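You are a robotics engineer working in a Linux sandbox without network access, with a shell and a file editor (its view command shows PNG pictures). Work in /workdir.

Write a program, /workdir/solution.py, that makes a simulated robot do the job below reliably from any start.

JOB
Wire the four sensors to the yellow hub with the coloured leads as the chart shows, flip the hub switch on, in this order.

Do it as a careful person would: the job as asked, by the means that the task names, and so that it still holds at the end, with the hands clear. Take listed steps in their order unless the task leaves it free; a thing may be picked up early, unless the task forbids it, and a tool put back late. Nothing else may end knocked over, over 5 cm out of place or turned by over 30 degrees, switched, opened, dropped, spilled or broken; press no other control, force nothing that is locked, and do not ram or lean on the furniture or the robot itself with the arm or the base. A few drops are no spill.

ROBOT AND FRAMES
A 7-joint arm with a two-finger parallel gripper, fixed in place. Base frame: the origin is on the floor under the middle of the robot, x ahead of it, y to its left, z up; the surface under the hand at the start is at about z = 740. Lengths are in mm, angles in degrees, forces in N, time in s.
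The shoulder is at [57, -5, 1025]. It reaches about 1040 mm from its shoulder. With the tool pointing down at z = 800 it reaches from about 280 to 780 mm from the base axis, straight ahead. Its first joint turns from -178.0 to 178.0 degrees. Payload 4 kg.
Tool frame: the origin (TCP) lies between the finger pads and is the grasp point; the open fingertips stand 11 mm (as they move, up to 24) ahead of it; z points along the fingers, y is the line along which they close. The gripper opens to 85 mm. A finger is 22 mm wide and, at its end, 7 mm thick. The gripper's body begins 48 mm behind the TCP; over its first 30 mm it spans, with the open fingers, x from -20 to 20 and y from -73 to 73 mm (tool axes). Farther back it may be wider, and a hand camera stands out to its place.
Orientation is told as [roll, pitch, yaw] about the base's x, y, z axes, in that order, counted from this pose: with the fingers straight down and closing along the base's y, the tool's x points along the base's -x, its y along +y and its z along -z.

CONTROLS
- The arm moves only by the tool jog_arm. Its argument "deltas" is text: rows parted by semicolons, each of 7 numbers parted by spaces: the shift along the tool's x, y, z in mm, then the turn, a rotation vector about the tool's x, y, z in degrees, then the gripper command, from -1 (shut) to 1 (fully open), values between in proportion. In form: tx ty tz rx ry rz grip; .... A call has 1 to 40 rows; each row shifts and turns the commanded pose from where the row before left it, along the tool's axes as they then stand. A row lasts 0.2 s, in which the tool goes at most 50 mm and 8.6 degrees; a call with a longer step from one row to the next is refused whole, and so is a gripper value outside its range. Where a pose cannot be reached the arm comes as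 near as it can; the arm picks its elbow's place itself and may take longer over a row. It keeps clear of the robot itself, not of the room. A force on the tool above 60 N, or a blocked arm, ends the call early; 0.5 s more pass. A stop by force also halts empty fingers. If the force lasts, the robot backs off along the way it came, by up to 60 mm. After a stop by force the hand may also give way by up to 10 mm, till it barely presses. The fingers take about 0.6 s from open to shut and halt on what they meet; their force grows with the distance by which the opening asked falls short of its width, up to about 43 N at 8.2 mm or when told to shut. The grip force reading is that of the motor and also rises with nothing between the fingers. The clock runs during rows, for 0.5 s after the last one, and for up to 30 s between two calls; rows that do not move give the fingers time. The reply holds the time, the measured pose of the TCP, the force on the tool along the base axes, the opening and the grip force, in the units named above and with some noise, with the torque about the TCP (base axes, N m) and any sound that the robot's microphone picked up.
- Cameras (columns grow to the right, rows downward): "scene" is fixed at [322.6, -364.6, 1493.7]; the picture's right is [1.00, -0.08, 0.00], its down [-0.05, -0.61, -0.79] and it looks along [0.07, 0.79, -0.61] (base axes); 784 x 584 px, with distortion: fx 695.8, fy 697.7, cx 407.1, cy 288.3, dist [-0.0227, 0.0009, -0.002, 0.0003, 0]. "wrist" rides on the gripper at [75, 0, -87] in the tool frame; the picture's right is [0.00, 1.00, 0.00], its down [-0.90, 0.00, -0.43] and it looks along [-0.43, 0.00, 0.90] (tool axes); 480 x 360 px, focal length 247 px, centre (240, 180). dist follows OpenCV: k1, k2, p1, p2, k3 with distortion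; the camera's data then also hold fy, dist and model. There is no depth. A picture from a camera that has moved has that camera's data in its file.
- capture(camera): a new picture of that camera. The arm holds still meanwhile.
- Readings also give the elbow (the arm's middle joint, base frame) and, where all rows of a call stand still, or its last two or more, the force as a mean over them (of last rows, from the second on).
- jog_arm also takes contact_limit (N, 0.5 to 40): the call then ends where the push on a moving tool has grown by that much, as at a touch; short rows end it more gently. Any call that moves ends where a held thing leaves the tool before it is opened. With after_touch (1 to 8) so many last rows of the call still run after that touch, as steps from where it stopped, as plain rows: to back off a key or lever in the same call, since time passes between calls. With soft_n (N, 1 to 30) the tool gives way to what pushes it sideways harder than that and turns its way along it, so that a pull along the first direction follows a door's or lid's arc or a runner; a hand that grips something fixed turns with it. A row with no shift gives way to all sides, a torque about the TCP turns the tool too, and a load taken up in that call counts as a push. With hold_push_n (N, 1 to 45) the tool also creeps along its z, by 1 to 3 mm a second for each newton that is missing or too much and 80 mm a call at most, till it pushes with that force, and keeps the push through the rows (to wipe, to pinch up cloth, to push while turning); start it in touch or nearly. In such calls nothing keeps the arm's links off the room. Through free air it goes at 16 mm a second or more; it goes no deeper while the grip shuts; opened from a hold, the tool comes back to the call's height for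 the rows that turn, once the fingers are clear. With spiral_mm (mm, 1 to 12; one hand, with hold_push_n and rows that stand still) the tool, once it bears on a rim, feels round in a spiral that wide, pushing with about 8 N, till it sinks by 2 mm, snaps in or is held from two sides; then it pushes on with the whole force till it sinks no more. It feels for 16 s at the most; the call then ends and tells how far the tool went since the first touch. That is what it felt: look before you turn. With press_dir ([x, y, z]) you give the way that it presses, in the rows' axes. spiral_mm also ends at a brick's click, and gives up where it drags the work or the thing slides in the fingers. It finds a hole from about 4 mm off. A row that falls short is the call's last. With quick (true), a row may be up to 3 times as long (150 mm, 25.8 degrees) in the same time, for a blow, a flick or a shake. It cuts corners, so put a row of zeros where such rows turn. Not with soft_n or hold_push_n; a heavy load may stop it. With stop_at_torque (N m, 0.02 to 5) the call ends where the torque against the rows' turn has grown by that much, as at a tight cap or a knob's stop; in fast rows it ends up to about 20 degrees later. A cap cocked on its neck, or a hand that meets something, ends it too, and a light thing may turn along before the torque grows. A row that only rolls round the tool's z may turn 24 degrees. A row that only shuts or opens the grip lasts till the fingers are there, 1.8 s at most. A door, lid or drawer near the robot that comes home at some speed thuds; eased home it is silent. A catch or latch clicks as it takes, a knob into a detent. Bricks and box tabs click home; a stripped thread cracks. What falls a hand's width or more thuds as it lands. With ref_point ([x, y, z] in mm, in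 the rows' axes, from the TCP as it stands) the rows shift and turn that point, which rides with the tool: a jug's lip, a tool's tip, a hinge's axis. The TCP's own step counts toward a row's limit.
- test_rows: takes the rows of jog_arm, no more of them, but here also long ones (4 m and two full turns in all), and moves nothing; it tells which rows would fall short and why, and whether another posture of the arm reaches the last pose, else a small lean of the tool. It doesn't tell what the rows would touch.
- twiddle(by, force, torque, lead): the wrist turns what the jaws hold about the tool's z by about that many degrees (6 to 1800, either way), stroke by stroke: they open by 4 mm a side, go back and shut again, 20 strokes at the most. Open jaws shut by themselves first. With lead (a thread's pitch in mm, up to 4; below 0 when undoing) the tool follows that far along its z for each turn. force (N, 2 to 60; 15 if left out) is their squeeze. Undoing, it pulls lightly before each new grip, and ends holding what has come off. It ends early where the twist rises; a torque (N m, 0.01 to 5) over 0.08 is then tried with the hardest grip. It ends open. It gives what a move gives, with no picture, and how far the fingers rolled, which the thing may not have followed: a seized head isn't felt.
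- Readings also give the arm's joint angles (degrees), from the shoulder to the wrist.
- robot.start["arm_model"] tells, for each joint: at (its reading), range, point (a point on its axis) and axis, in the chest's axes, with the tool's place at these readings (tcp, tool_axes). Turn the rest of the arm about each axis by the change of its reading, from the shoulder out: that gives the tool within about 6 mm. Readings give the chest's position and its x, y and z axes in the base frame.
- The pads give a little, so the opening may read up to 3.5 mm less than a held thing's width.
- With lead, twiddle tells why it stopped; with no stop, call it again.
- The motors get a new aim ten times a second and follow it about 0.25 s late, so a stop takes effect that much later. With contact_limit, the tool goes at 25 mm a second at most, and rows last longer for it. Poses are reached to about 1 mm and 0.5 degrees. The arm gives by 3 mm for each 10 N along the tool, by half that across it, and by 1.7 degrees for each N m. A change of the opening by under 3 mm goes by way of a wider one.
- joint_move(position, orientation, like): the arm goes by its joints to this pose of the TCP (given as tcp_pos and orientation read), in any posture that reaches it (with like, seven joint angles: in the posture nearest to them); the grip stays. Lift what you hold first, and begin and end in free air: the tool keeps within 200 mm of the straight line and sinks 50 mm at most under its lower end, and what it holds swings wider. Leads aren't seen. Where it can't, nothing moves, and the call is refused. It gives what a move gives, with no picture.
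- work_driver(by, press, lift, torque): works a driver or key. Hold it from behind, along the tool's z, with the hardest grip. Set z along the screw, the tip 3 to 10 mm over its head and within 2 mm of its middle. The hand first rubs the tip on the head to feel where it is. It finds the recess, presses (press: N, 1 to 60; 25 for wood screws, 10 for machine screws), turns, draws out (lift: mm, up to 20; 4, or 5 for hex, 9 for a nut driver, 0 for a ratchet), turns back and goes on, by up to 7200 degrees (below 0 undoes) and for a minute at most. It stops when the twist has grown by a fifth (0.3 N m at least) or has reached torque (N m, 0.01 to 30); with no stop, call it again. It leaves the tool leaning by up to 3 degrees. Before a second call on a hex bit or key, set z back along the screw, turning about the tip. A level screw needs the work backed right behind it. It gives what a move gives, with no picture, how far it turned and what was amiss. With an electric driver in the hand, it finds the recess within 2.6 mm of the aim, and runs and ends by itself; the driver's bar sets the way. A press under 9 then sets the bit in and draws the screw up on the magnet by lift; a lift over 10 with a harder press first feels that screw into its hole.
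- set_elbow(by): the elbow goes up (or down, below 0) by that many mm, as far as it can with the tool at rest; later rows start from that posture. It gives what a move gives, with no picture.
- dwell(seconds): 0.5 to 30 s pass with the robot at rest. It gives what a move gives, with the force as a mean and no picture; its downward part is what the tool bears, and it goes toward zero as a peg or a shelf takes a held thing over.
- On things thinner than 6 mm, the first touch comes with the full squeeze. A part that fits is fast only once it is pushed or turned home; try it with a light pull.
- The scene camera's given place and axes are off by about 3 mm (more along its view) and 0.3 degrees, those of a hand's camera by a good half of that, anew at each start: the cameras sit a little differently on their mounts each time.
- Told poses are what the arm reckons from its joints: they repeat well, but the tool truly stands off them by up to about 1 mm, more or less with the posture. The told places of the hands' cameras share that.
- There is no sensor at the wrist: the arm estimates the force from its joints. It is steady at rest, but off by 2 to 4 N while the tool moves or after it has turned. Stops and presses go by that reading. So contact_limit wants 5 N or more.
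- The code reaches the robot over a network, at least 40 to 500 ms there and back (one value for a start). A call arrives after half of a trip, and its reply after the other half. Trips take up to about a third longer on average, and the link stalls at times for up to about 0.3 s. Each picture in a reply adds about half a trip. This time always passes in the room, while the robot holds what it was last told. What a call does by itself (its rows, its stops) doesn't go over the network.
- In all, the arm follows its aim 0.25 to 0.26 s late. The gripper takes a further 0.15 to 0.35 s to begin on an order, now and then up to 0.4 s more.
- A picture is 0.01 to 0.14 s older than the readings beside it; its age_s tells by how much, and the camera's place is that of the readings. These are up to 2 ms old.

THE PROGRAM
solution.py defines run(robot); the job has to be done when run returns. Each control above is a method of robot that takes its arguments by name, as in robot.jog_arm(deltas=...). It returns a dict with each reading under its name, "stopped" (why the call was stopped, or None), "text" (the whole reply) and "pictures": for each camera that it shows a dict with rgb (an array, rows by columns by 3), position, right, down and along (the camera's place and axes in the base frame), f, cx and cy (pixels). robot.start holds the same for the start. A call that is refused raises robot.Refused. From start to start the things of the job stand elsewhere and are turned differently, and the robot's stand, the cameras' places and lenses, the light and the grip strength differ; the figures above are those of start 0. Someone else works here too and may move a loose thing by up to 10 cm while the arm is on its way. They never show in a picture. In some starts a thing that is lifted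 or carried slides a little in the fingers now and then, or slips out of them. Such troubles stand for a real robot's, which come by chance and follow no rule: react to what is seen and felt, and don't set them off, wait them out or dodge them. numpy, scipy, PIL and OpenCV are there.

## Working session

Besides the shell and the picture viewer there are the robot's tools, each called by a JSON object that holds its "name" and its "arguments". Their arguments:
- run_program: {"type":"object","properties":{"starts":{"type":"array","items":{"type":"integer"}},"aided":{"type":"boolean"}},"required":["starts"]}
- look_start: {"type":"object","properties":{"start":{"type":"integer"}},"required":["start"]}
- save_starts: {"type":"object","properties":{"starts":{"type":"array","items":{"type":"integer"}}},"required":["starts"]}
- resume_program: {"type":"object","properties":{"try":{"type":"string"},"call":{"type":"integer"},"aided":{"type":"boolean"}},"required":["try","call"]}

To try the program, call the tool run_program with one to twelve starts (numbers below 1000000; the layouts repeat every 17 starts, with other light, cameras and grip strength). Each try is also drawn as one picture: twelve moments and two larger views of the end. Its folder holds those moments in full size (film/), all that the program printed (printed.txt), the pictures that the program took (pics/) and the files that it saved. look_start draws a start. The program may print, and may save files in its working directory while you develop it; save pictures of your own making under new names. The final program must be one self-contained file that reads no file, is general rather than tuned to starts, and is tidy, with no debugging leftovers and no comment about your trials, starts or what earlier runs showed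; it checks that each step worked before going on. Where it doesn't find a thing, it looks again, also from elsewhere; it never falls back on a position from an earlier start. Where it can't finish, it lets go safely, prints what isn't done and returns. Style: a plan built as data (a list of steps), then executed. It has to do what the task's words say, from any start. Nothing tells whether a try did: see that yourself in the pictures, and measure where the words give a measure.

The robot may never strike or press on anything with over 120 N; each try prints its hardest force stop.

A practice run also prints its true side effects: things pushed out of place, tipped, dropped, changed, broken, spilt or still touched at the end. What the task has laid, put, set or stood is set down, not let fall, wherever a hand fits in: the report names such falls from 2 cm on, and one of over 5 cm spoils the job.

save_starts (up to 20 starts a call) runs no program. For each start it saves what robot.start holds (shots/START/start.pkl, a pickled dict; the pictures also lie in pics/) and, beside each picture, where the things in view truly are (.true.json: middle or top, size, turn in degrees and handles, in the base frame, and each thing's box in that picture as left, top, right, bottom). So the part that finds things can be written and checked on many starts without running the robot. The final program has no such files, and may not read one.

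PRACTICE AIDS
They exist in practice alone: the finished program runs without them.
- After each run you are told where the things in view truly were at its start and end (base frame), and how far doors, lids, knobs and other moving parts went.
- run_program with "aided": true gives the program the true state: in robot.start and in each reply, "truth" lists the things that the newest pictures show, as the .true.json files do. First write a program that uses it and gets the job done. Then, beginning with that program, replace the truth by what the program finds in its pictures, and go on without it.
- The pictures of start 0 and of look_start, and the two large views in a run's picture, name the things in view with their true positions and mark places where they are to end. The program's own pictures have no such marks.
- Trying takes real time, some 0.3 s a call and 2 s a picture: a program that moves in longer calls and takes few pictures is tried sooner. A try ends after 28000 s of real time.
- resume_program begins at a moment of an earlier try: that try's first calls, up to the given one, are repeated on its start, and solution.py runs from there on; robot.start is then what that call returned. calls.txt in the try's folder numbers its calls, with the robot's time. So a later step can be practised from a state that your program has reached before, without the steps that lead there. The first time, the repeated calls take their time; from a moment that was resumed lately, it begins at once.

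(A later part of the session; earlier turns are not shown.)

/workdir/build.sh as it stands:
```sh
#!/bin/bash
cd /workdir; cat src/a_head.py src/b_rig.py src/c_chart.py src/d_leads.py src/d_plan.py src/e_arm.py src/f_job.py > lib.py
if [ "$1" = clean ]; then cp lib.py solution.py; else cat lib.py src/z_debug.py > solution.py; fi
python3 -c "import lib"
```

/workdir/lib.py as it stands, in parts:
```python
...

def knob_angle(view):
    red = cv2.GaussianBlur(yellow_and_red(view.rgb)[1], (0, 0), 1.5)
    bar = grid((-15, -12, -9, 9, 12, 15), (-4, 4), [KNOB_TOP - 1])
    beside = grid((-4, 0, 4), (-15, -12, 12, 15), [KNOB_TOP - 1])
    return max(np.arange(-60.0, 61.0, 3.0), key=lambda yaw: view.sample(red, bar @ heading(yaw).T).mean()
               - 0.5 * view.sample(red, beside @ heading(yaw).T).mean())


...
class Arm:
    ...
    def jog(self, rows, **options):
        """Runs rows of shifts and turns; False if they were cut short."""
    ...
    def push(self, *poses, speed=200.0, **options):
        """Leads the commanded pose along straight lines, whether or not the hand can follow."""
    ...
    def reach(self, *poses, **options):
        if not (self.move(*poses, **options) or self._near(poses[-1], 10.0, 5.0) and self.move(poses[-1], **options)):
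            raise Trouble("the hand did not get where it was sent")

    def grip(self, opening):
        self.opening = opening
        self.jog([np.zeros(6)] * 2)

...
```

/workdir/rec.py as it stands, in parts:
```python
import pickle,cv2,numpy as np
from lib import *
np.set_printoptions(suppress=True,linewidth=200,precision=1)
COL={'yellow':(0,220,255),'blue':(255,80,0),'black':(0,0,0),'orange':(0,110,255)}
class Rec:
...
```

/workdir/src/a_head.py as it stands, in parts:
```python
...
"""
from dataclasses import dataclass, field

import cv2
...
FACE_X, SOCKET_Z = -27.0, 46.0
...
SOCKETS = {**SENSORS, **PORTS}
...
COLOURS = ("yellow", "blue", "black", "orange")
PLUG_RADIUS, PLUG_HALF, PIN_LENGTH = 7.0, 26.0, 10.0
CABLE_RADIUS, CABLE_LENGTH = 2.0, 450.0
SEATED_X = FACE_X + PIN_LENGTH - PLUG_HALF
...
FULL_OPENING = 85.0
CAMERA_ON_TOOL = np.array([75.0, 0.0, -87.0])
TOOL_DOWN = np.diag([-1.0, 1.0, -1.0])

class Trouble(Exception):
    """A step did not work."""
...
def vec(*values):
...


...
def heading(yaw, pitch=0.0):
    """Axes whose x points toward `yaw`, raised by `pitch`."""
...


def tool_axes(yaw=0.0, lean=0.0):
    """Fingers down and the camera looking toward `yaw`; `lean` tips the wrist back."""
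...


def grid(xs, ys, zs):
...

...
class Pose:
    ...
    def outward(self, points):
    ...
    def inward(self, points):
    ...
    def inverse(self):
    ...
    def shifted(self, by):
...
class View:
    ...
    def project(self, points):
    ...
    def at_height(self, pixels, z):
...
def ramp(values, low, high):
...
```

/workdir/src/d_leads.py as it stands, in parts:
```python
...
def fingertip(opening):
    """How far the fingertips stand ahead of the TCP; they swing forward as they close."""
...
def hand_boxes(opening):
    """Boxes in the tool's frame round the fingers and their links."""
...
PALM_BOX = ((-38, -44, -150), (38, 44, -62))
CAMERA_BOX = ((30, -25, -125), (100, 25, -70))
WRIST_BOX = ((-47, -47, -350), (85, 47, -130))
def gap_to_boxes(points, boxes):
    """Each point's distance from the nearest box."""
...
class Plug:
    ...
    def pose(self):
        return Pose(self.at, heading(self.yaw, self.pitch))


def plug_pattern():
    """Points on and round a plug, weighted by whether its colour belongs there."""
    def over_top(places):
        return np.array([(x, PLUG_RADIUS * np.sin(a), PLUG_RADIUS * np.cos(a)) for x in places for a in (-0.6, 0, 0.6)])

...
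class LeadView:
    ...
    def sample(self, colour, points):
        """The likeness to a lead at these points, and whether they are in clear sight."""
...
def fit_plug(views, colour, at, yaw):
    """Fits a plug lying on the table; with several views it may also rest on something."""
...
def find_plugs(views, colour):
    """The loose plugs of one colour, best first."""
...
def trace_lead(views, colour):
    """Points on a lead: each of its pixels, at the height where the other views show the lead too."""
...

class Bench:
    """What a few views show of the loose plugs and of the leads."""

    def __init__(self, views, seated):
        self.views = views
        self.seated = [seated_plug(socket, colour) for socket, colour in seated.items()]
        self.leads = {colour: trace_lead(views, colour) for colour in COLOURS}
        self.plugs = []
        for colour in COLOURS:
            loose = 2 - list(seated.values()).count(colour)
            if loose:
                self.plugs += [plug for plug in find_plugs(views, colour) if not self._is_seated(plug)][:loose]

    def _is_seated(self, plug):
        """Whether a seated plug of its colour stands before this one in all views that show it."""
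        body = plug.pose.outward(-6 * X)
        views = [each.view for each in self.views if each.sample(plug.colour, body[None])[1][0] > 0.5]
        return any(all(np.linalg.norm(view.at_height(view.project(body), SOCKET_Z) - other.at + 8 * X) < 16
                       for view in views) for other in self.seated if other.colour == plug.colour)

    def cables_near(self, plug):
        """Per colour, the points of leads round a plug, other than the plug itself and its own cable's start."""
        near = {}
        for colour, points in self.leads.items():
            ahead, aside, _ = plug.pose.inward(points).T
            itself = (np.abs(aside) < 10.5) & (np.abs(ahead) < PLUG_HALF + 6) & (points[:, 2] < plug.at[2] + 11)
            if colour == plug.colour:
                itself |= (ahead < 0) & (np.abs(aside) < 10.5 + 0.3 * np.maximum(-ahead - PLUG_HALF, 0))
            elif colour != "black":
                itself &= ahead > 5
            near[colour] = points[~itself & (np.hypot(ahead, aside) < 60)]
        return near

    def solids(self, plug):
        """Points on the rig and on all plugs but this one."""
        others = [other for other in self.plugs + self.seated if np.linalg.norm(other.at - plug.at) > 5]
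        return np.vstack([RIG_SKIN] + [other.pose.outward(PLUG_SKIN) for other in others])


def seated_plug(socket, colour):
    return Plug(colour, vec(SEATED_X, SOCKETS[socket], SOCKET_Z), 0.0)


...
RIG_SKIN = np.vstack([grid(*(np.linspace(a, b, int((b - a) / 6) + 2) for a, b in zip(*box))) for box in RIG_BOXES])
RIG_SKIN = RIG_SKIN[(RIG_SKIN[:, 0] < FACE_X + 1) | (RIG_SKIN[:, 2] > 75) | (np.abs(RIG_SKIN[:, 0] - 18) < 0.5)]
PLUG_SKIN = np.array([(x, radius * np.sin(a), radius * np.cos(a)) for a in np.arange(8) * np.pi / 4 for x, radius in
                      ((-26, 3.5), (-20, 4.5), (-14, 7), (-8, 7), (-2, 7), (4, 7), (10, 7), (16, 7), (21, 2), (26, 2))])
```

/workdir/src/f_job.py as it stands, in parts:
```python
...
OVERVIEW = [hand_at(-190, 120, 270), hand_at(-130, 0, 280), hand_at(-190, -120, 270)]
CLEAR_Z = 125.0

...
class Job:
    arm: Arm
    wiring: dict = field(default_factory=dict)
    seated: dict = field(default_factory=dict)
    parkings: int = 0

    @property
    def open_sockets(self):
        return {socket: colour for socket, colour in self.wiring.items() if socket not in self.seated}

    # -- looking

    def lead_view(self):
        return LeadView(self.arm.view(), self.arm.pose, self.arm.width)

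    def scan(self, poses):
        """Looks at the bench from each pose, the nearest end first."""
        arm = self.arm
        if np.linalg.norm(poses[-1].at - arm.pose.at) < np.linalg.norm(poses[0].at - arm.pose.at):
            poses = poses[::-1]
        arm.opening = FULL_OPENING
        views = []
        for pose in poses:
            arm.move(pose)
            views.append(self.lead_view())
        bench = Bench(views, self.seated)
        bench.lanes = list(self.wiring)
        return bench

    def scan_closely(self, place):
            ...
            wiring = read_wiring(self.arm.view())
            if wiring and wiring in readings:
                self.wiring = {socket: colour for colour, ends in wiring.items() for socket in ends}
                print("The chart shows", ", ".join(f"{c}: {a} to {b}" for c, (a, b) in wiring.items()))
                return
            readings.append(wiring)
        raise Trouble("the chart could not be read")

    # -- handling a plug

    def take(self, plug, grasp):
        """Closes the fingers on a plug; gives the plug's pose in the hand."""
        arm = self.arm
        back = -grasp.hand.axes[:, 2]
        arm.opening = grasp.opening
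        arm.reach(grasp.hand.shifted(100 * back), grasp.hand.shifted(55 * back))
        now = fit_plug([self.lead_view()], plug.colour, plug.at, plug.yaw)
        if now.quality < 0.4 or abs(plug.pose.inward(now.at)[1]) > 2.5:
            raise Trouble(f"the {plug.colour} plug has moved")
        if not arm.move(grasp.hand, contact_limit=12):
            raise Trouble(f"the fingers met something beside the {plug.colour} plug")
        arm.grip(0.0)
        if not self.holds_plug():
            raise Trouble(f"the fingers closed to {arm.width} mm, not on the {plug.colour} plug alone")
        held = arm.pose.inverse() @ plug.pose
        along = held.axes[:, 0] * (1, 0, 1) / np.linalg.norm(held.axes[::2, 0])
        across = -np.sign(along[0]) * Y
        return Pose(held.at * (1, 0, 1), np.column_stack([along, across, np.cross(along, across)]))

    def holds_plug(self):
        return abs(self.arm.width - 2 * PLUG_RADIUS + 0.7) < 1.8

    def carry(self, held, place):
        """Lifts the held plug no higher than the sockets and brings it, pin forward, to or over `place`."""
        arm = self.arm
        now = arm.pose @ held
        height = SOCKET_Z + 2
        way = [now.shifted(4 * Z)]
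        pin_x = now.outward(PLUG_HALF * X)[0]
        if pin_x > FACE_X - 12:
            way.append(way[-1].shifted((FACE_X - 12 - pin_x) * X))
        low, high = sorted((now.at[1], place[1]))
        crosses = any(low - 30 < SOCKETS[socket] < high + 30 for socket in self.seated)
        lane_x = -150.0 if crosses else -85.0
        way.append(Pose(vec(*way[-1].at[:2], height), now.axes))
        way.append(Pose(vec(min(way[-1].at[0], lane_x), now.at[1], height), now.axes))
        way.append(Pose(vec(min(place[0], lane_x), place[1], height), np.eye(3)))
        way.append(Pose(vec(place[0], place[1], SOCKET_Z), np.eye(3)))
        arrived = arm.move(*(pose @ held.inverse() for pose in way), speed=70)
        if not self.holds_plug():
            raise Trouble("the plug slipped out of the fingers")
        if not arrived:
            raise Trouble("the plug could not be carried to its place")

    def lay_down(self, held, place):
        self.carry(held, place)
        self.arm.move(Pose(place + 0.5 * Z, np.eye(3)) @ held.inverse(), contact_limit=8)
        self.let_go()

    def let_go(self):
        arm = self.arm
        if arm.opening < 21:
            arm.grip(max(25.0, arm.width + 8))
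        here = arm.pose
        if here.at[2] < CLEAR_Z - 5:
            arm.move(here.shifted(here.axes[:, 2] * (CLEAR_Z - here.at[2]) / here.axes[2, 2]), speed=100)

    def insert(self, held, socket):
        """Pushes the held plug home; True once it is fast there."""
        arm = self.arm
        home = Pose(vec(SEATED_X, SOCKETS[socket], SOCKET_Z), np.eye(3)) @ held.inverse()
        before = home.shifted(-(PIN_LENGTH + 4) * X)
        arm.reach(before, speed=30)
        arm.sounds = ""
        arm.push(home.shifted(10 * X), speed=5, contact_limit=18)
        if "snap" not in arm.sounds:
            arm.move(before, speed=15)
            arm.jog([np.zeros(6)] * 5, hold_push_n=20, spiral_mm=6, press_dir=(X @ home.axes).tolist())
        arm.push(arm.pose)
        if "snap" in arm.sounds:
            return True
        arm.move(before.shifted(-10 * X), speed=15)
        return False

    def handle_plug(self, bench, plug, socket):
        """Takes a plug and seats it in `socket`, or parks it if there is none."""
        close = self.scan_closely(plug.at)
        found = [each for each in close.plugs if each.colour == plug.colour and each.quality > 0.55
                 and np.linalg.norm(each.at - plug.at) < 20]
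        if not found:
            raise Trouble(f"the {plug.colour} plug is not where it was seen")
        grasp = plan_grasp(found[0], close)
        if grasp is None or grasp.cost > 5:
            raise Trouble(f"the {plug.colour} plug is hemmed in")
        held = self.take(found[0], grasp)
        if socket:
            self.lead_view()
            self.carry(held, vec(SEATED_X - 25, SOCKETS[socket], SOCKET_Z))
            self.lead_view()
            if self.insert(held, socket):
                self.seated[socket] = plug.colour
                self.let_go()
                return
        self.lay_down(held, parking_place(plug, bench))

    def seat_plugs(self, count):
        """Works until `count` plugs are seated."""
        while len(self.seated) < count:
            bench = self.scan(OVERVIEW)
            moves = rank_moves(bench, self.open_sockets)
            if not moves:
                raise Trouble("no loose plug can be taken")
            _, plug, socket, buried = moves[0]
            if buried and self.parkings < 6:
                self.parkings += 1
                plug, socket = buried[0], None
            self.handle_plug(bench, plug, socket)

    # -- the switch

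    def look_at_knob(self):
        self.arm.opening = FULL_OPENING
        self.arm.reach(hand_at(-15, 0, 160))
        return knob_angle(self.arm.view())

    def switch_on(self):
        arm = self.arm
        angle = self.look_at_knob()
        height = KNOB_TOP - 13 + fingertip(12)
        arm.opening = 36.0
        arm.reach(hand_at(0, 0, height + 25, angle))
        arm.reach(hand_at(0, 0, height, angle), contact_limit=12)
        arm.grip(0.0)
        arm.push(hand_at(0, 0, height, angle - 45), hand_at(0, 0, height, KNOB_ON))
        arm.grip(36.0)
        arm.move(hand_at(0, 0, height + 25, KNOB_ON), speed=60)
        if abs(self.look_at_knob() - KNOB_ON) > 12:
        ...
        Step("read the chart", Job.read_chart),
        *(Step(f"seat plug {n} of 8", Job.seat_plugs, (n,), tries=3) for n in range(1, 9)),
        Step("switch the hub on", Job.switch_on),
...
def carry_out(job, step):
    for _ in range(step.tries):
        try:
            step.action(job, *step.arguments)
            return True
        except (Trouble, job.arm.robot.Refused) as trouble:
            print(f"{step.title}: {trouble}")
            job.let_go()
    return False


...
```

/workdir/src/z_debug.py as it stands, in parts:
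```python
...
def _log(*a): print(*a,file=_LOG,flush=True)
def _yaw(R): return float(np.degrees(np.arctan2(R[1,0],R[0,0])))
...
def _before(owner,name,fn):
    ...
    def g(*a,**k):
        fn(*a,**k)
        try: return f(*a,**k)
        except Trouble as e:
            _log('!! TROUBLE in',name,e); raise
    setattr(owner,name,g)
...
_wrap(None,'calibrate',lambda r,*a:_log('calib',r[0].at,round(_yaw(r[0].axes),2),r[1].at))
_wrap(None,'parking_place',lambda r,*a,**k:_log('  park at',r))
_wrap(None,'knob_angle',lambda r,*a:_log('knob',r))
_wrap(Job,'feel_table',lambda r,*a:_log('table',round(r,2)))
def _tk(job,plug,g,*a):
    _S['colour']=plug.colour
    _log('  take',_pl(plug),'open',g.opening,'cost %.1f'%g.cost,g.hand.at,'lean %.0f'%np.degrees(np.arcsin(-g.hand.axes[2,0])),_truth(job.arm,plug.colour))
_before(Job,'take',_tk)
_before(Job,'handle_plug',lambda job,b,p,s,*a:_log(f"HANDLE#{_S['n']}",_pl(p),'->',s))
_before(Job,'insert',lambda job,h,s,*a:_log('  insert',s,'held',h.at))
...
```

View /workdir/v/a.png

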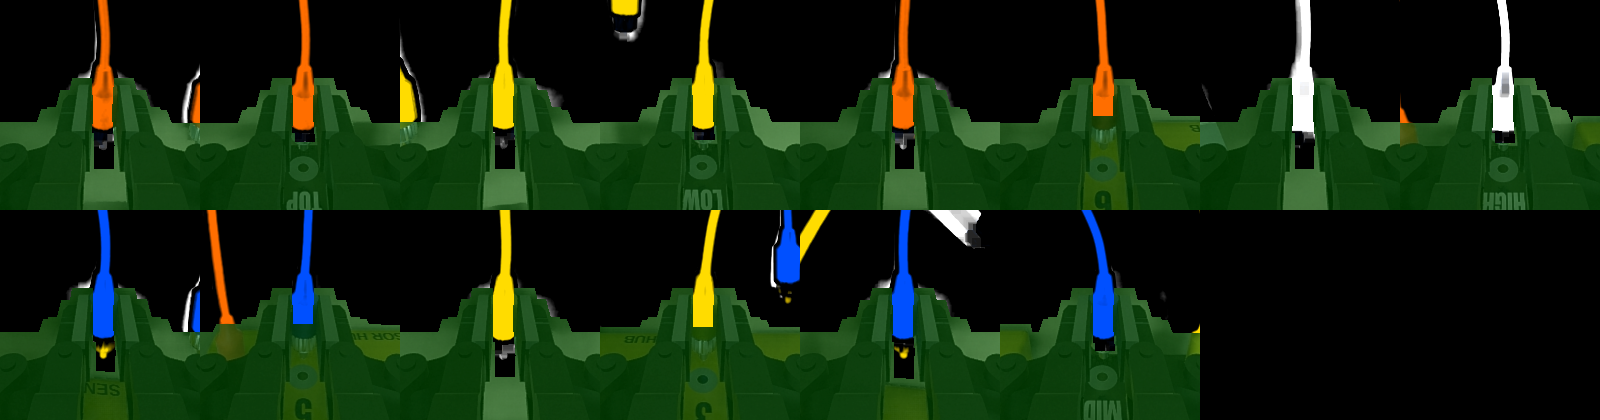

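```bash
cd /workdir && cp -r src src_v1 && cat > src/d_plan.py <<'E'
# ---------------------------------------------------------------- choosing a grasp

# Ways to hold a plug: place along it, lean of the hand, height of the fingertips, price.
FIRM_HOLDS = [(-4, 0, 1.3, 0.0), (-8, 0, 1.3, 0.3), (-12, 0, 1.3, 0.9), (-5, 12, 1.1, 0.6), (-9, 12, 1.1, 1.0),
              (-4, 0, 4.6, 1.0), (-9, 0, 4.6, 1.3), (-4, 24, 0.8, 1.5)]
# These only serve to bring a plug to a better place.
TOWING_HOLDS = [(3, 0, 1.3, 2.5), (3, 0, 4.6, 3.0), (11, 0, 1.3, 2.7), (11, 0, 4.6, 3.2), (19, 0, 1.3, 3.2),
                (19, 0, 4.6, 3.7), (-19, 0, 1.3, 3.0), (-17, 24, 0.8, 3.4), (-29, 0, 1.3, 3.2), (-27, 24, 0.8, 3.6),
                (-44, 0, 0.6, 4.0), (-44, 20, 0.5, 4.5), (-60, 0, 0.6, 5.0)]
SIDESTEP_Z = 2 * PLUG_RADIUS + 2.0


@dataclass
class Grasp:
    plug: Plug
    hand: Pose
    opening: float
    back: float
    firm: bool
    sidestep: float
    cost: float

    def way_down(self):
        """With a sidestep, the hand comes down beside a hanging cable and pushes it away over the plug."""
        up, aside = -self.hand.axes[:, 2], self.sidestep * self.hand.axes[:, 1]
        over = (SIDESTEP_Z - 1.0) * up / up[2]
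        return [self.hand.shifted(by) for by in (55 * up + aside, over + aside, over, 0 * up)]


def grasp_pose(plug, lean, back, aside, floor):
    """The hand round a plug, with the closed fingertips `floor` above the table."""
    axes = tool_axes(plug.yaw + 180 * plug.reversed, lean)
    point = plug.pose.outward(vec(back, aside, 0))
    sink = (point[2] - floor - 11 * abs(axes[2, 0])) / -axes[2, 2]
    return Pose(point - (fingertip(2 * PLUG_RADIUS) - sink) * axes[:, 2], axes)


def room_for_hand(hand, opening, solids):
    boxes = hand_boxes(opening) + [PALM_BOX, CAMERA_BOX, WRIST_BOX]
    return gap_to_boxes(hand.inward(solids), boxes).min(initial=50.0)


def cable_in_jaws(hand, opening, floor, cables):
    """How many points of cable the fingers would land on or enclose, with the sidestep that makes this least."""
    x, y, _ = hand.inward(cables).T
    height = cables[:, 2]
    weight = ramp(11 - np.abs(x), -2.0, 1.0) * (ramp(height, 4.0, 8.0) + 0.01 if floor > 2 * CABLE_RADIUS else 1.0)
    y, height, weight = (each[weight > 0] for each in (y, height, weight))
    hanging = ramp(height, SIDESTEP_Z - 1, SIDESTEP_Z + 4)
    sidesteps = np.arange(-45, 46, 3)[:, None]
    edge = opening / 2 + 8
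    caught = weight * ((1 - hanging) * ramp(edge - np.abs(y), -2.0, 1.0)
                       + 0.3 * hanging * ramp(edge - np.abs(y - sidesteps), -7.0, 0.0))
    caught = caught.sum(1) + 0.25 * np.abs(sidesteps[:, 0])
    return caught.min(), sidesteps[caught.argmin(), 0]


def plan_grasp(plug, bench, failed):
    """The best way to take a plug, or None if the rig or other plugs leave the hand no room."""
    solids = bench.solids(plug)
    solids = solids[np.linalg.norm((solids - plug.at)[:, :2], axis=1) < 130]
    cables, own = bench.cables_near(plug)
    grasps = []
    for hold in FIRM_HOLDS + TOWING_HOLDS:
        back, lean, floor, price = hold
        floor = max(floor, plug.pose.outward(max(back, -PLUG_HALF) * X)[2] - PLUG_RADIUS + 0.5)
        bend = own[np.abs(own[:, 0] - back) < 6, 1]
        aside = np.median(bend) if back < -35 and len(bend) else 0.0
        for opening, shift, extra in ((28, 0, 0.0), (21, 0, 0.3), (21, -2, 0.6), (21, 2, 0.6)):
            hand = grasp_pose(plug, lean, back, aside + shift, floor)
            caught, sidestep = cable_in_jaws(hand, opening, floor, cables)
            repeats = sum(np.linalg.norm(hand.at - other.hand.at) < 6 for other in failed)
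            cost = price + extra + 0.5 * caught * bench.cable_per_point + 2.0 * repeats
            grasps.append(Grasp(plug, hand, opening, back, hold in FIRM_HOLDS and not plug.reversed, sidestep, cost))
    best = None
    for grasp in sorted(grasps, key=lambda each: each.cost):
        if best and grasp.cost >= best.cost:
            break
        room = min(room_for_hand(hand, grasp.opening, solids) for hand in grasp.way_down()[1::2])
        grasp.cost += 0.3 * max(5 - room, 0)
        if room > 1.5 and not (best and best.cost < grasp.cost):
            best = grasp
    return best


# ---------------------------------------------------------------- choosing the order

PARKING_PRICE = 2.5


def hindrance(place, socket, other_end):
    """What it adds to the cost of taking a plug at `place` that a lead hangs from `socket` to `other_end`."""
    out = max(SEATED_X - PLUG_HALF - place[0], 0.0)
    aside = abs(place[1] - SOCKETS[socket] - (SOCKETS[other_end] - SOCKETS[socket]) * 0.12 * (out / 90) ** 1.8)
    under_cable = np.interp(aside, (16, 26 + 0.2 * out), (1, 0))
    under_plug = np.interp(aside, (50, 62), (1, 0))
    return (under_cable * np.interp(place[0], (-175, -140, -95, -80, -60), (5.0, 1.0, 0.8, 1.5, 4.0))
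            + under_plug * np.interp(place[0], (-90, -75, -55), (0.0, 0.8, 4.0)))


def hindrance_of_leads(place, hanging):
    """The hindrance of all leads that hang from the sockets in `hanging`, {socket: colour}."""
    return sum(hindrance(place, socket, next((end for end in hanging if hanging[end] == colour and end != socket), socket))
               for socket, colour in hanging.items())


def assign_sockets(plugs, open_sockets):
    """{socket: plug}, such that the two ends of a lead need not cross."""
    assigned = {}
    for colour in COLOURS:
        ends = sorted((plug for plug in plugs if plug.colour == colour), key=lambda plug: plug.at[1])
        sockets = sorted((socket for socket in open_sockets if open_sockets[socket] == colour), key=SOCKETS.get)
        if len(ends) == 1:
            sockets.sort(key=lambda socket: abs(SOCKETS[socket] - ends[0].at[1]))
        assigned.update(zip(sockets, ends))
    return assigned


def choose_move(bench, wiring, seated, failed):
    """The plug to seat next and its socket, and the plugs that should first be laid out of that lead's way.

    Of all orders it takes the one in which seated leads least hinder the taking of the remaining plugs.
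    """
    plugs = assign_sockets(bench.plugs, {socket: wiring[socket] for socket in wiring if socket not in seated})

    def burden(socket, done):
        return hindrance_of_leads(plugs[socket].at, {each: wiring[each] for each in (*seated, *done)})

    def drag(socket, done):
        first_end = all(wiring[each] != wiring[socket] for each in (*seated, *done))
        return first_end * abs(plugs[socket].at[1] - SOCKETS[socket]) / 300

    @functools.lru_cache(maxsize=None)
    def cost_of_rest(done):
        return min((min(burden(socket, done), burden(socket, ()) + PARKING_PRICE) + drag(socket, done)
                    + cost_of_rest(done | {socket}) for socket in plugs if socket not in done), default=0.0)

    grasps = {socket: plan_grasp(plug, bench, failed) for socket, plug in plugs.items()}
    costs = {socket: grasp.cost + drag(socket, ()) + cost_of_rest(frozenset([socket]))
             for socket, grasp in grasps.items() if grasp}
    if not costs:
        return None
    first = min(costs, key=costs.get)
    return plugs[first], first, [plugs[socket] for socket in costs if socket != first
                                 and burden(socket, [first]) > burden(socket, ()) + PARKING_PRICE]


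def parking_place(plug, bench, wiring):
    """A free place near `plug` to lay it, out of the way of the leads that hang or will hang from the rig."""
    others = np.vstack([points for colour, points in bench.leads.items() if colour != plug.colour] + [bench.solids(plug)])
    clutter = cKDTree(others[others[:, 2] < SIDESTEP_Z + 6, :2])
    leads = {socket: colour for socket, colour in wiring.items() if colour != plug.colour or socket in bench.seated}
    axes = heading(np.sign(plug.yaw) * np.interp(abs(plug.yaw), (0, 20, 110, 130), (0, 20, 45, 70)))
    span = grid((-30, -15, 0, 15), [0], [0]) @ axes.T

    def cost(place):
        room = clutter.query((place + span)[:, :2], 6)[0][:, -1].min()
        distance = np.linalg.norm(place - plug.at)
        return 0.25 * max(28 - room, 0) + hindrance_of_leads(place, leads) + distance / 80 + 0.1 * max(30 - distance, 0)

    return Pose(min(grid((-100, -115, -130, -150), np.arange(-270, 291, 10), [PLUG_RADIUS]), key=cost), axes)


E
python3 - <<'E'
import re
p='/workdir/src/d_leads.py'; s=open(p).read()
s=s.replace('''        return Pose(self.at, heading(self.yaw, self.pitch))
''','''        return Pose(self.at, heading(self.yaw, self.pitch))

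    @property
    def reversed(self):
        """Whether it points so far from the rig that the hand has to take it back to front."""
        return abs(self.yaw) > 115
''')
a=s.index('class Bench:'); b=s.index('def seated_plug')
s=s[:a]+'''class Bench:
    """What a few views show of the loose plugs and of the leads."""

    def __init__(self, views, seated):
        self.views = views
        self.seated = {socket: seated_plug(socket, colour) for socket, colour in seated.items()}
        self.leads = {colour: trace_lead(views, colour) for colour in COLOURS}
        pixel = np.mean([each.view.camera.at[2] / each.view.focal[0] for each in views])
        self.cable_per_point = pixel ** 2 / (len(views) * 2 * CABLE_RADIUS)
        self.plugs = []
        for colour in COLOURS:
            loose = 2 - list(seated.values()).count(colour)
            if loose:
                self.plugs += [plug for plug in find_plugs(views, colour) if not self._is_seated(plug)][:loose]

    def _is_seated(self, plug):
        """Whether a seated plug of its colour stands before this one in all views that show it."""
        body = plug.pose.outward(-6 * X)
        views = [each.view for each in self.views if each.sample(plug.colour, body[None])[1][0] > 0.5]
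        return any(all(np.linalg.norm(view.at_height(view.project(body), SOCKET_Z) - other.at + 8 * X) < 16
                       for view in views) for other in self.seated.values() if other.colour == plug.colour)

    def cables_near(self, plug):
        """The points of cables round a plug, and, in the plug's frame, those of its own cable's start."""
        foreign = []
        for colour, points in self.leads.items():
            local = plug.pose.inward(points)
            ahead, aside, up = local.T
            itself = (np.abs(aside) < 10.5) & (np.abs(ahead) < PLUG_HALF + 6) & (up < 11)
            tail = (ahead < 0) & (np.abs(aside) < 10.5 + 0.3 * np.maximum(-ahead - PLUG_HALF, 0)) & (up < 11)
            if colour == plug.colour:
                itself |= tail
                own = local[tail]
            elif colour != "black":
                itself &= ahead > 5
            foreign.append(points[~itself & (np.hypot(ahead + 20, aside) < 85)])
        return np.vstack(foreign), own

    def solids(self, plug):
        """Points on the rig and on all plugs but this one."""
        others = [other for other in (*self.plugs, *self.seated.values()) if np.linalg.norm(other.at - plug.at) > 5]
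        return np.vstack([RIG_SKIN] + [other.pose.outward(PLUG_SKIN) for other in others])


'''+s[b:]
open(p,'w').write(s)

p='/workdir/src/a_head.py'; s=open(p).read()
s=s.replace('from dataclasses import dataclass, field\n','import functools\nfrom dataclasses import dataclass, field, replace\n')
s=s.replace('CABLE_RADIUS, CABLE_LENGTH = 2.0, 450.0','CABLE_RADIUS = 2.0').replace('CAMERA_ON_TOOL = np.array([75.0, 0.0, -87.0])\n','')
open(p,'w').write(s)

p='/workdir/src/b_rig.py'; s=open(p).read()
old=open('/workdir/src_v1/d_plan.py').read()
s+=old[old.index('def knob_angle'):]
open(p,'w').write(s)

p='/workdir/src/f_job.py'; s=open(p).read()
s=s.replace('''    parkings: int = 0

    @property
    def open_sockets(self):
        return {socket: colour for socket, colour in self.wiring.items() if socket not in self.seated}
''','''    failed: list = field(default_factory=list)
    parkings: int = 0
''')
s=s.replace('''        bench = Bench(views, self.seated)
        bench.lanes = list(self.wiring)
        return bench
''','''        return Bench(views, self.seated)
''')
a=s.index('    # -- handling a plug'); b=s.index('    # -- the switch')
s=s[:a]+'''    # -- handling a plug

    def take(self, grasp):
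        """Closes the fingers on a plug; gives the plug's pose in the hand."""
        arm, plug = self.arm, grasp.plug
        up = -grasp.hand.axes[:, 2]
        arm.opening = grasp.opening
        arm.reach(grasp.hand.shifted(100 * up), grasp.hand.shifted(55 * up))
        now = fit_plug([self.lead_view()], plug.colour, plug.at, plug.yaw)
        if now.quality < 0.35 or abs(plug.pose.inward(now.at)[1]) > 2.5:
            raise Trouble(f"the {plug.colour} plug is no longer under the hand")
        if not arm.move(*grasp.way_down(), contact_limit=12):
            raise Trouble(f"the fingers met something beside the {plug.colour} plug")
        arm.grip(0.0)
        if not (12.0 if grasp.back > -15 else 1.0) < arm.width < 15.2:
            raise Trouble(f"the fingers closed to {arm.width} mm, not on the {plug.colour} plug alone")
        held = arm.pose.inverse() @ plug.pose
        along = held.axes[:, 0] * (1, 0, 1) / np.linalg.norm(held.axes[::2, 0])
        across = -np.sign(along[0]) * Y
        return Pose(held.at * (1, 0, 1), np.column_stack([along, across, np.cross(along, across)]))

    def carry(self, held, goal):
        """Brings the held plug over the hanging leads to `goal`, never much higher than the sockets."""
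        arm = self.arm
        now = arm.pose @ held
        width = arm.width
        clear_x = min(now.at[0], now.at[0] + FACE_X - 12 - now.outward(PLUG_HALF * X)[0])
        low, high = sorted((now.at[1], goal.at[1]))
        lane_x = -150.0 if any(low - 30 < SOCKETS[socket] < high + 30 for socket in self.seated) else -85.0
        way = [now.shifted(4 * Z), Pose(vec(clear_x, now.at[1], now.at[2] + 4), now.axes),
               Pose(vec(clear_x, now.at[1], CARRY_Z), now.axes),
               Pose(vec(min(clear_x, lane_x), now.at[1], CARRY_Z), now.axes),
               Pose(vec(min(goal.at[0], lane_x), goal.at[1], CARRY_Z), goal.axes), goal]
        arrived = arm.move(*(pose @ held.inverse() for pose in way), speed=70)
        if arm.width < 0.6 * width:
            raise Trouble("the plug slipped out of the fingers")
        if not arrived:
            raise Trouble("the plug could not be carried to its place")

    def lay_down(self, held, place):
        self.carry(held, place.shifted((SOCKET_Z - place.at[2]) * Z))
        self.arm.move(place.shifted(0.5 * Z) @ held.inverse(), contact_limit=8)
        self.let_go()

    def let_go(self):
        arm = self.arm
        if arm.opening < 21:
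            arm.grip(max(25.0, arm.width + 8))
        here = arm.pose
        if here.at[2] < CLEAR_Z - 5:
            arm.move(here.shifted(here.axes[:, 2] * (CLEAR_Z - here.at[2]) / here.axes[2, 2]), speed=100)

    def make_safe(self):
        """Sets down a plug that the fingers still hold, opens them and lifts the hand."""
        arm = self.arm
        tip = arm.pose.outward(fingertip(2 * PLUG_RADIUS) * Z)
        if arm.opening == 0 and arm.width > 1.0 and tip[0] < FACE_X and tip[2] > 12:
            away = arm.pose.shifted(min(-105 - tip[0], 0) * X)
            arm.move(away, away.shifted((2 - tip[2]) * Z), contact_limit=8)
        self.let_go()

    def insert(self, held, socket):
        """Pushes the held plug home; True once it is fast there."""
        arm = self.arm
        home = seated_plug(socket, None).pose @ held.inverse()
        before = home.shifted(-(PIN_LENGTH + 4) * X)
        arm.reach(before, speed=30)
        arm.sounds = ""
        arm.push(home.shifted(10 * X), speed=5, contact_limit=18)
        if "snap" not in arm.sounds:
            arm.move(before, speed=15)
            self.lead_view()
            arm.jog([np.zeros(6)] * 5, hold_push_n=20, spiral_mm=6, press_dir=(X @ home.axes).tolist())
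        arm.push(arm.pose)
        if "snap" in arm.sounds:
            return True
        arm.move(before.shifted(-10 * X), speed=15)
        self.lead_view()
        return False

    def handle_plug(self, bench, plug, socket):
        """Takes a plug and seats it in `socket`; without a socket or a firm hold, lays it in a better place."""
        close = self.scan_closely(plug.at)
        found = [each for each in close.plugs if each.colour == plug.colour and each.quality > 0.5
                 and np.linalg.norm(each.at - plug.at) < 20]
        if not found:
            raise Trouble(f"the {plug.colour} plug is not where it was seen")
        grasp = plan_grasp(found[0], close, self.failed)
        if grasp is None:
            raise Trouble(f"the {plug.colour} plug is hemmed in")
        self.failed.append(grasp)
        held = self.take(grasp)
        self.failed.pop()
        if socket and grasp.firm:
            self.lead_view()
            self.carry(held, seated_plug(socket, None).pose.shifted(-25 * X))
            self.lead_view()
            if self.insert(held, socket):
                self.seated[socket] = plug.colour
                self.let_go()
                return
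            plug = replace(plug, at=vec(-80, SOCKETS[socket], PLUG_RADIUS), yaw=0.0)
        self.lay_down(held, parking_place(plug, bench, self.wiring))

    def seat_plugs(self, count):
        """Works until `count` plugs are seated."""
        for _ in range(5):
            if len(self.seated) >= count:
                return
            bench = self.scan(OVERVIEW)
            move = choose_move(bench, self.wiring, self.seated, self.failed)
            if move is None:
                raise Trouble("no loose plug can be taken")
            plug, socket, in_the_way = move
            if in_the_way and self.parkings < 5:
                self.parkings += 1
                plug, socket = in_the_way[0], None
            self.handle_plug(bench, plug, socket)
        raise Trouble("no plug went home")

'''+s[b:]
s=s.replace('CLEAR_Z = 125.0','CLEAR_Z, CARRY_Z = 125.0, SOCKET_Z + 2.0')
s=s.replace('''            print(f"{step.title}: {trouble}")
            job.let_go()''','''            print(f"{step.title}: {trouble}")
            job.make_safe()''').replace('(n,), tries=3)','(n,), tries=6)')
open(p,'w').write(s)

p='/workdir/src/z_debug.py'; s=open(p).read()
s=re.sub(r"_wrap\(None,'rank_moves'.*\n","",s)
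s=s.replace("_log('  park at',r)","_log('  park at',r.at,round(_yaw(r.axes)))")
s=s.replace("def _tk(job,plug,g,*a):\n","def _tk(job,g,*a):\n    plug=g.plug\n").replace("'open',g.opening,","'open',g.opening,'back',g.back,'side',g.sidestep,")
s=s.replace("_before(Job,'take',_tk)","_before(Job,'take',_tk)\n_before(Job,'switch_on',lambda j:_log('SWITCH'))")
s=s.replace("_log('!! TROUBLE in',name,e); raise","name!='take' and _log('!! TROUBLE in',name,e); raise")
open(p,'w').write(s)
E
./build.sh && cat > t8.py <<'E'
from rec import *
import sys,time
W={'LOW':'yellow','3':'yellow','MID':'blue','5':'blue','HIGH':'black','2':'black','TOP':'orange','6':'orange'}
r=Rec(sys.argv[1])
for n in ([int(a) for a in sys.argv[2:]] or r.S):
    t0=time.time(); b=r.bench(n); t1=time.time()
    o=[]
    for p in b.plugs:
        g=plan_grasp(p,b,[])
        o.append(f'{p.colour[:3]}({p.at[0]:.0f},{p.at[1]:.0f}) '+(f'c{g.cost:.1f} b{g.back} s{g.sidestep} o{g.opening}' if g else 'None'))
    t2=time.time(); m=choose_move(b,W,r.S[n]['seated'],[])
    print(n,' | '.join(o),'=>',m and (m[0].colour,m[1],[p.at for p in m[2]]),f'{t1-t0:.1f} {t2-t1:.1f} {time.time()-t2:.1f}')
E
python3 t8.py runs/009_start0 53 59 78 105 111 126 177 225 250 274 280
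```

```text
53 yel(-118,191) c1.2 b-4 s0 o28 | yel(-109,244) c0.8 b-4 s0 o28 | blu(-81,74) c0.0 b-4 s0 o28 | blu(-74,21) c0.0 b-4 s0 o28 | bla(-167,-39) c0.0 b-4 s0 o28 | bla(-148,-90) c0.0 b-4 s0 o28 | ora(-109,-165) c0.0 b-4 s0 o28 | ora(-103,-219) c0.1 b-4 s0 o28 => ('blue', 'MID', []) 1.6 0.1 0.1
59 blu(-74,22) c1.0 b-4 s0 o28 | blu(-196,-17) c1.0 b-4 s0 o28 | bla(-149,-92) c0.2 b-4 s24 o28 | bla(-165,-45) c1.4 b-4 s0 o21 | ora(-103,-218) c0.1 b-4 s0 o28 | ora(-109,-165) c0.3 b-4 s0 o28 => ('orange', 'TOP', []) 0.9 0.1 0.1
78 yel(-118,191) c1.3 b-4 s-33 o28 | yel(-108,244) c0.9 b-4 s0 o28 | blu(-74,21) c0.0 b-4 s0 o28 | blu(-81,75) c0.2 b-4 s0 o28 | bla(-166,-39) c0.1 b-4 s0 o28 | bla(-148,-90) c0.0 b-4 s0 o28 | ora(-108,-165) c0.1 b-4 s0 o28 => ('black', 'HIGH', []) 1.7 0.1 0.1
105 yel(-115,189) c1.5 b-4 s0 o28 | blu(-81,74) c0.1 b-4 s0 o28 | blu(-74,21) c0.0 b-4 s0 o28 | bla(-166,-39) c0.1 b-4 s0 o28 | bla(-148,-90) c0.0 b-4 s0 o28 | ora(-108,-165) c0.0 b-4 s0 o28 => ('black', 'HIGH', []) 1.7 0.1 0.1
111 yel(-120,178) c0.1 b-4 s0 o28 | blu(-74,21) c0.6 b-4 s-39 o28 | blu(-81,75) c1.4 b-4 s27 o28 | bla(-148,-90) c0.1 b-4 s0 o28 | bla(-167,-39) c0.1 b-4 s0 o28 | ora(-108,-165) c0.2 b-4 s0 o28 => ('black', 'HIGH', []) 1.8 0.1 0.1
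126 yel(-115,189) c1.0 b-4 s-33 o28 | blu(-81,75) c0.1 b-4 s0 o28 | blu(-74,21) c0.1 b-4 s0 o28 | bla(-166,-41) c0.2 b-4 s0 o28 | bla(-116,-279) c0.2 b-4 s0 o28 | ora(-108,-165) c0.0 b-4 s0 o28 => ('orange', '6', []) 1.7 0.1 0.1
177 yel(-115,189) c1.7 b-4 s0 o28 | blu(-74,21) c0.0 b-4 s0 o28 | blu(-81,75) c0.0 b-4 s0 o28 | bla(-167,-41) c0.4 b-4 s0 o28 => ('blue', 'MID', []) 1.5 0.0 0.1
225 yel(-115,189) c1.2 b-4 s-33 o28 | blu(-80,75) c0.2 b-4 s0 o28 | bla(-138,90) c2.2 b-4 s-27 o21 => ('blue', 'MID', []) 1.5 0.0 0.0
250 blu(-80,75) c0.3 b-4 s0 o28 | bla(-137,90) c1.8 b-4 s0 o21 => ('blue', 'MID', []) 1.0 0.0 0.0
274 bla(-165,148) c3.0 b11 s6 o28 => ('black', '2', []) 0.6 0.0 0.0
280 bla(-164,148) c3.1 b11 s9 o28 => ('black', '2', []) 0.6 0.0 0.0
```

{"name": "run_program", "arguments": {"starts": [0,1,3,5,14,12], "aided": true}}

```text
start 0: the program ran to its end; ended at 396 s after 288 calls; force stops 0; side effects: none; picture: runs/010_start0/film.png
truly, at the start (base frame, mm): yellow lead middle [115.0, 454.0, 743.0]; yellow plug middle [204.0, 549.0, 747.0], turned -55.0 degrees; yellow plug middle [236.0, 505.0, 747.0], turned -55.0 degrees; black lead middle [332.0, 182.0, 743.0]; black plug middle [364.0, 308.0, 747.0], turned -25.0 degrees; black plug middle [413.0, 285.0, 747.0], turned -25.0 degrees; orange lead middle [436.0, 142.0, 743.0]; orange plug middle [494.0, 260.0, 747.0], turned -39.0 degrees; orange plug middle [536.0, 226.0, 747.0], turned -39.0 degrees; blue lead middle [287.0, 331.0, 743.0]; blue plug middle [344.0, 448.0, 747.0], turned -38.0 degrees; blue plug middle [386.0, 415.0, 747.0], turned -38.0 degrees; hub switch middle [454.0, 454.0, 831.0], turned to 0.0 degrees (shut 0.0, open 90.0)
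truly, at the end (base frame, mm): yellow lead middle [245.0, 434.0, 761.0]; yellow plug middle [257.0, 589.0, 785.0], turned -45.0 degrees; yellow plug middle [409.0, 438.0, 785.0], turned -46.0 degrees; black lead middle [385.0, 298.0, 762.0]; black plug middle [381.0, 466.0, 785.0], turned -46.0 degrees; black plug middle [551.0, 296.0, 785.0], turned -45.0 degrees; orange lead middle [451.0, 220.0, 761.0]; orange plug middle [494.0, 353.0, 785.0], turned -45.0 degrees; orange plug middle [589.0, 257.0, 785.0], turned -45.0 degrees; blue lead middle [296.0, 389.0, 762.0]; blue plug middle [296.0, 551.0, 785.0], turned -45.0 degrees; blue plug middle [466.0, 381.0, 785.0], turned -45.0 degrees; hub switch middle [454.0, 454.0, 831.0], turned to 90.0 degrees (shut 0.0, open 90.0); wiring chart middle [654.0, 542.0, 873.0], turned -47.0 degrees
truly, parts that move: hub switch turns from 0 (shut) to 90 (open) degrees: 0 at the start, 0 to 90 on the way, 90 at the end
The chart shows yellow: LOW to 3, blue: MID to 5, black: HIGH to 2, orange: TOP to 6
Done: the sensors are wired as the chart shows and the hub is switched on.

start 1: the program ran to its end; ended at 481 s after 306 calls; force stops 0; side effects: none; picture: runs/010_start1/film.png
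truly, at the start (base frame, mm): yellow lead middle [131.0, 556.0, 743.0]; yellow plug middle [238.0, 632.0, 747.0], turned -66.0 degrees; yellow plug middle [260.0, 582.0, 747.0], turned -66.0 degrees; black lead middle [302.0, 220.0, 743.0]; black plug middle [353.0, 324.0, 747.0], turned -45.0 degrees; black plug middle [424.0, 302.0, 747.0], turned -50.0 degrees; orange lead middle [493.0, 93.0, 743.0]; orange plug middle [510.0, 222.0, 747.0], turned -19.0 degrees; orange plug middle [561.0, 205.0, 747.0], turned -19.0 degrees; blue lead middle [266.0, 351.0, 743.0]; blue plug middle [328.0, 460.0, 747.0], turned -38.0 degrees; blue plug middle [372.0, 434.0, 747.0], turned -44.0 degrees; hub switch middle [454.0, 454.0, 831.0], turned to 0.0 degrees (shut 0.0, open 90.0)
truly, at the end (base frame, mm): yellow lead middle [250.0, 429.0, 762.0]; yellow plug middle [257.0, 589.0, 785.0], turned -45.0 degrees; yellow plug middle [409.0, 437.0, 785.0], turned -45.0 degrees; black lead middle [386.0, 298.0, 760.0]; black plug middle [381.0, 465.0, 785.0], turned -43.0 degrees; black plug middle [551.0, 296.0, 785.0], turned -45.0 degrees; orange lead middle [456.0, 215.0, 762.0]; orange plug middle [494.0, 353.0, 785.0], turned -45.0 degrees; orange plug middle [590.0, 257.0, 785.0], turned -45.0 degrees; blue lead middle [300.0, 383.0, 761.0]; blue plug middle [296.0, 551.0, 785.0], turned -45.0 degrees; blue plug middle [466.0, 381.0, 785.0], turned -45.0 degrees; hub switch middle [454.0, 454.0, 831.0], turned to 90.0 degrees (shut 0.0, open 90.0); wiring chart middle [578.0, 622.0, 873.0], turned -48.0 degrees
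truly, parts that move: hub switch turns from 0 (shut) to 90 (open) degrees: 0 at the start, 0 to 90 on the way, 90 at the end
The chart shows yellow: LOW to 3, blue: MID to 5, black: HIGH to 2, orange: TOP to 6
Done: the sensors are wired as the chart shows and the hub is switched on.

start 3: the program ran to its end; ended at 387 s after 279 calls; force stops 0; side effects: none; picture: runs/010_start3/film.png
truly, at the start (base frame, mm): yellow lead middle [130.0, 324.0, 743.0]; yellow plug middle [227.0, 412.0, 747.0], turned -59.0 degrees; yellow plug middle [253.0, 366.0, 747.0], turned -63.0 degrees; black lead middle [319.0, 295.0, 743.0]; black plug middle [438.0, 345.0, 747.0], turned -80.0 degrees; black plug middle [452.0, 291.0, 747.0], turned -80.0 degrees; orange lead middle [451.0, 71.0, 743.0]; orange plug middle [526.0, 178.0, 747.0], turned -47.0 degrees; orange plug middle [563.0, 139.0, 747.0], turned -47.0 degrees; blue lead middle [244.0, 351.0, 744.0]; blue plug middle [339.0, 475.0, 747.0], turned -46.0 degrees; blue plug middle [339.0, 392.0, 747.0], turned -41.0 degrees; hub switch middle [489.0, 419.0, 831.0], turned to 0.0 degrees (shut 0.0, open 90.0)
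truly, at the end (base frame, mm): yellow lead middle [285.0, 394.0, 761.0]; yellow plug middle [293.0, 554.0, 785.0], turned -45.0 degrees; yellow plug middle [444.0, 402.0, 785.0], turned -45.0 degrees; black lead middle [422.0, 262.0, 761.0]; black plug middle [416.0, 430.0, 785.0], turned -45.0 degrees; black plug middle [586.0, 261.0, 785.0], turned -45.0 degrees; orange lead middle [491.0, 179.0, 761.0]; orange plug middle [530.0, 317.0, 785.0], turned -45.0 degrees; orange plug middle [625.0, 222.0, 785.0], turned -45.0 degrees; blue lead middle [335.0, 348.0, 763.0]; blue plug middle [331.0, 515.0, 785.0], turned -45.0 degrees; blue plug middle [501.0, 346.0, 785.0], turned -45.0 degrees; hub switch middle [489.0, 419.0, 831.0], turned to 89.9 degrees (shut 0.0, open 90.0); wiring chart middle [604.0, 591.0, 873.0], turned -47.0 degrees
truly, parts that move: hub switch turns from 0 (shut) to 90 (open) degrees: 0 at the start, 0 to 89.9 on the way, 89.9 at the end
The chart shows yellow: LOW to 3, blue: MID to 5, black: HIGH to 2, orange: TOP to 6
Done: the sensors are wired as the chart shows and the hub is switched on.

start 5: the program ran to its end; ended at 462 s after 309 calls; force stops 0; side effects: none; picture: runs/010_start5/film.png
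truly, at the start (base frame, mm): yellow lead middle [301.0, 48.0, 744.0]; yellow plug middle [400.0, 134.0, 747.0], turned -61.0 degrees; yellow plug middle [426.0, 86.0, 747.0], turned -62.0 degrees; black lead middle [342.0, -169.0, 743.0]; black plug middle [467.0, -132.0, 747.0], turned -86.0 degrees; black plug middle [471.0, -186.0, 747.0], turned -86.0 degrees; orange lead middle [415.0, -298.0, 743.0]; orange plug middle [541.0, -262.0, 747.0], turned -86.0 degrees; orange plug middle [545.0, -316.0, 747.0], turned -86.0 degrees; blue lead middle [391.0, 21.0, 743.0]; blue plug middle [519.0, 45.0, 747.0], turned -91.0 degrees; blue plug middle [518.0, -9.0, 747.0], turned -91.0 degrees; hub switch middle [592.0, -50.0, 831.0], turned to 0.0 degrees (shut 0.0, open 90.0)
truly, at the end (base frame, mm): yellow lead middle [430.0, 74.0, 762.0]; yellow plug middle [549.0, 185.0, 786.0], turned -90.0 degrees; yellow plug middle [549.0, -30.0, 785.0], turned -90.0 degrees; black lead middle [433.0, -108.0, 763.0]; black plug middle [549.0, 10.0, 785.0], turned -90.0 degrees; black plug middle [549.0, -230.0, 785.0], turned -90.0 degrees; orange lead middle [424.0, -214.0, 762.0]; orange plug middle [549.0, -150.0, 785.0], turned -90.0 degrees; orange plug middle [549.0, -285.0, 785.0], turned -90.0 degrees; blue lead middle [433.0, 9.0, 761.0]; blue plug middle [549.0, 130.0, 785.0], turned -90.0 degrees; blue plug middle [549.0, -110.0, 785.0], turned -90.0 degrees; hub switch middle [592.0, -50.0, 831.0], turned to 89.9 degrees (shut 0.0, open 90.0); wiring chart middle [800.0, -108.0, 873.0], turned -93.0 degrees
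truly, parts that move: hub switch turns from 0 (shut) to 90 (open) degrees: 0 at the start, 0 to 89.9 on the way, 89.9 at the end
read the chart: the chart could not be read
The chart shows yellow: LOW to 3, blue: MID to 5, black: HIGH to 2, orange: TOP to 6
Done: the sensors are wired as the chart shows and the hub is switched on.

start 14: the program ran to its end; ended at 107 s after 78 calls; force stops 0; side effects: none; picture: runs/010_start14/film.png
truly, at the start (base frame, mm): yellow lead middle [158.0, 466.0, 743.0]; yellow plug middle [261.0, 546.0, 747.0], turned -64.0 degrees; yellow plug middle [285.0, 497.0, 747.0], turned -64.0 degrees; black lead middle [313.0, 282.0, 743.0]; black plug middle [408.0, 372.0, 747.0], turned -58.0 degrees; black plug middle [436.0, 326.0, 747.0], turned -58.0 degrees; orange lead middle [397.0, 151.0, 743.0]; orange plug middle [450.0, 271.0, 747.0], turned -36.0 degrees; orange plug middle [494.0, 239.0, 747.0], turned -36.0 degrees; blue lead middle [356.0, 344.0, 748.0]; blue plug middle [371.0, 473.0, 747.0], turned -17.0 degrees; blue plug middle [422.0, 457.0, 747.0], turned -17.0 degrees; hub switch middle [489.0, 489.0, 831.0], turned to 0.0 degrees (shut 0.0, open 90.0)
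truly, at the end (base frame, mm): yellow lead middle [158.0, 466.0, 743.0]; yellow plug middle [261.0, 546.0, 747.0], turned -64.0 degrees; yellow plug middle [285.0, 497.0, 747.0], turned -64.0 degrees; black lead middle [313.0, 282.0, 743.0]; black plug middle [408.0, 372.0, 747.0], turned -58.0 degrees; black plug middle [436.0, 326.0, 747.0], turned -58.0 degrees; orange lead middle [397.0, 151.0, 743.0]; orange plug middle [450.0, 271.0, 747.0], turned -36.0 degrees; orange plug middle [494.0, 239.0, 747.0], turned -36.0 degrees; blue lead middle [356.0, 344.0, 748.0]; blue plug middle [371.0, 473.0, 747.0], turned -17.0 degrees; blue plug middle [422.0, 457.0, 747.0], turned -17.0 degrees; hub switch middle [489.0, 489.0, 831.0], turned to 0.0 degrees (shut 0.0, open 90.0); wiring chart middle [656.0, 618.0, 873.0], turned -48.0 degrees
truly, parts that move: hub switch turns from 0 (shut) to 90 (open) degrees: 0 at the start, 0 to 0 on the way, 0 at the end
read the chart: the chart could not be read
read the chart: the chart could not be read
read the chart: the chart could not be read
Not done: read the chart; seat plug 1 of 8; seat plug 2 of 8; seat plug 3 of 8; seat plug 4 of 8; seat plug 5 of 8; seat plug 6 of 8; seat plug 7 of 8; seat plug 8 of 8; switch the hub on; take the hand away

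start 12: the program ran to its end; ended at 366 s after 258 calls; force stops 0; side effects: none; picture: runs/010_start12/film.png
truly, at the start (base frame, mm): yellow lead middle [101.0, 446.0, 743.0]; yellow plug middle [223.0, 493.0, 747.0], turned -81.0 degrees; yellow plug middle [232.0, 439.0, 747.0], turned -81.0 degrees; black lead middle [355.0, 269.0, 743.0]; black plug middle [424.0, 380.0, 747.0], turned -44.0 degrees; black plug middle [463.0, 342.0, 747.0], turned -44.0 degrees; orange lead middle [384.0, 164.0, 743.0]; orange plug middle [473.0, 259.0, 747.0], turned -55.0 degrees; orange plug middle [504.0, 215.0, 747.0], turned -55.0 degrees; blue lead middle [292.0, 364.0, 743.0]; blue plug middle [340.0, 486.0, 747.0], turned -33.0 degrees; blue plug middle [385.0, 456.0, 747.0], turned -33.0 degrees; hub switch middle [489.0, 489.0, 831.0], turned to 0.0 degrees (shut 0.0, open 90.0)
truly, at the end (base frame, mm): yellow lead middle [284.0, 466.0, 762.0]; yellow plug middle [293.0, 625.0, 785.0], turned -45.0 degrees; yellow plug middle [444.0, 473.0, 785.0], turned -45.0 degrees; black lead middle [418.0, 337.0, 760.0]; black plug middle [416.0, 501.0, 785.0], turned -45.0 degrees; black plug middle [586.0, 331.0, 785.0], turned -45.0 degrees; orange lead middle [481.0, 262.0, 762.0]; orange plug middle [529.0, 388.0, 785.0], turned -45.0 degrees; orange plug middle [625.0, 292.0, 785.0], turned -45.0 degrees; blue lead middle [336.0, 418.0, 761.0]; blue plug middle [332.0, 586.0, 785.0], turned -45.0 degrees; blue plug middle [501.0, 416.0, 785.0], turned -45.0 degrees; hub switch middle [489.0, 489.0, 831.0], turned to 89.7 degrees (shut 0.0, open 90.0); wiring chart middle [667.0, 582.0, 873.0], turned -46.0 degrees
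truly, parts that move: hub switch turns from 0 (shut) to 90 (open) degrees: 0 at the start, 0 to 89.7 on the way, 89.7 at the end
The chart shows yellow: LOW to 3, blue: MID to 5, black: HIGH to 2, orange: TOP to 6
Done: the sensors are wired as the chart shows and the hub is switched on.
```

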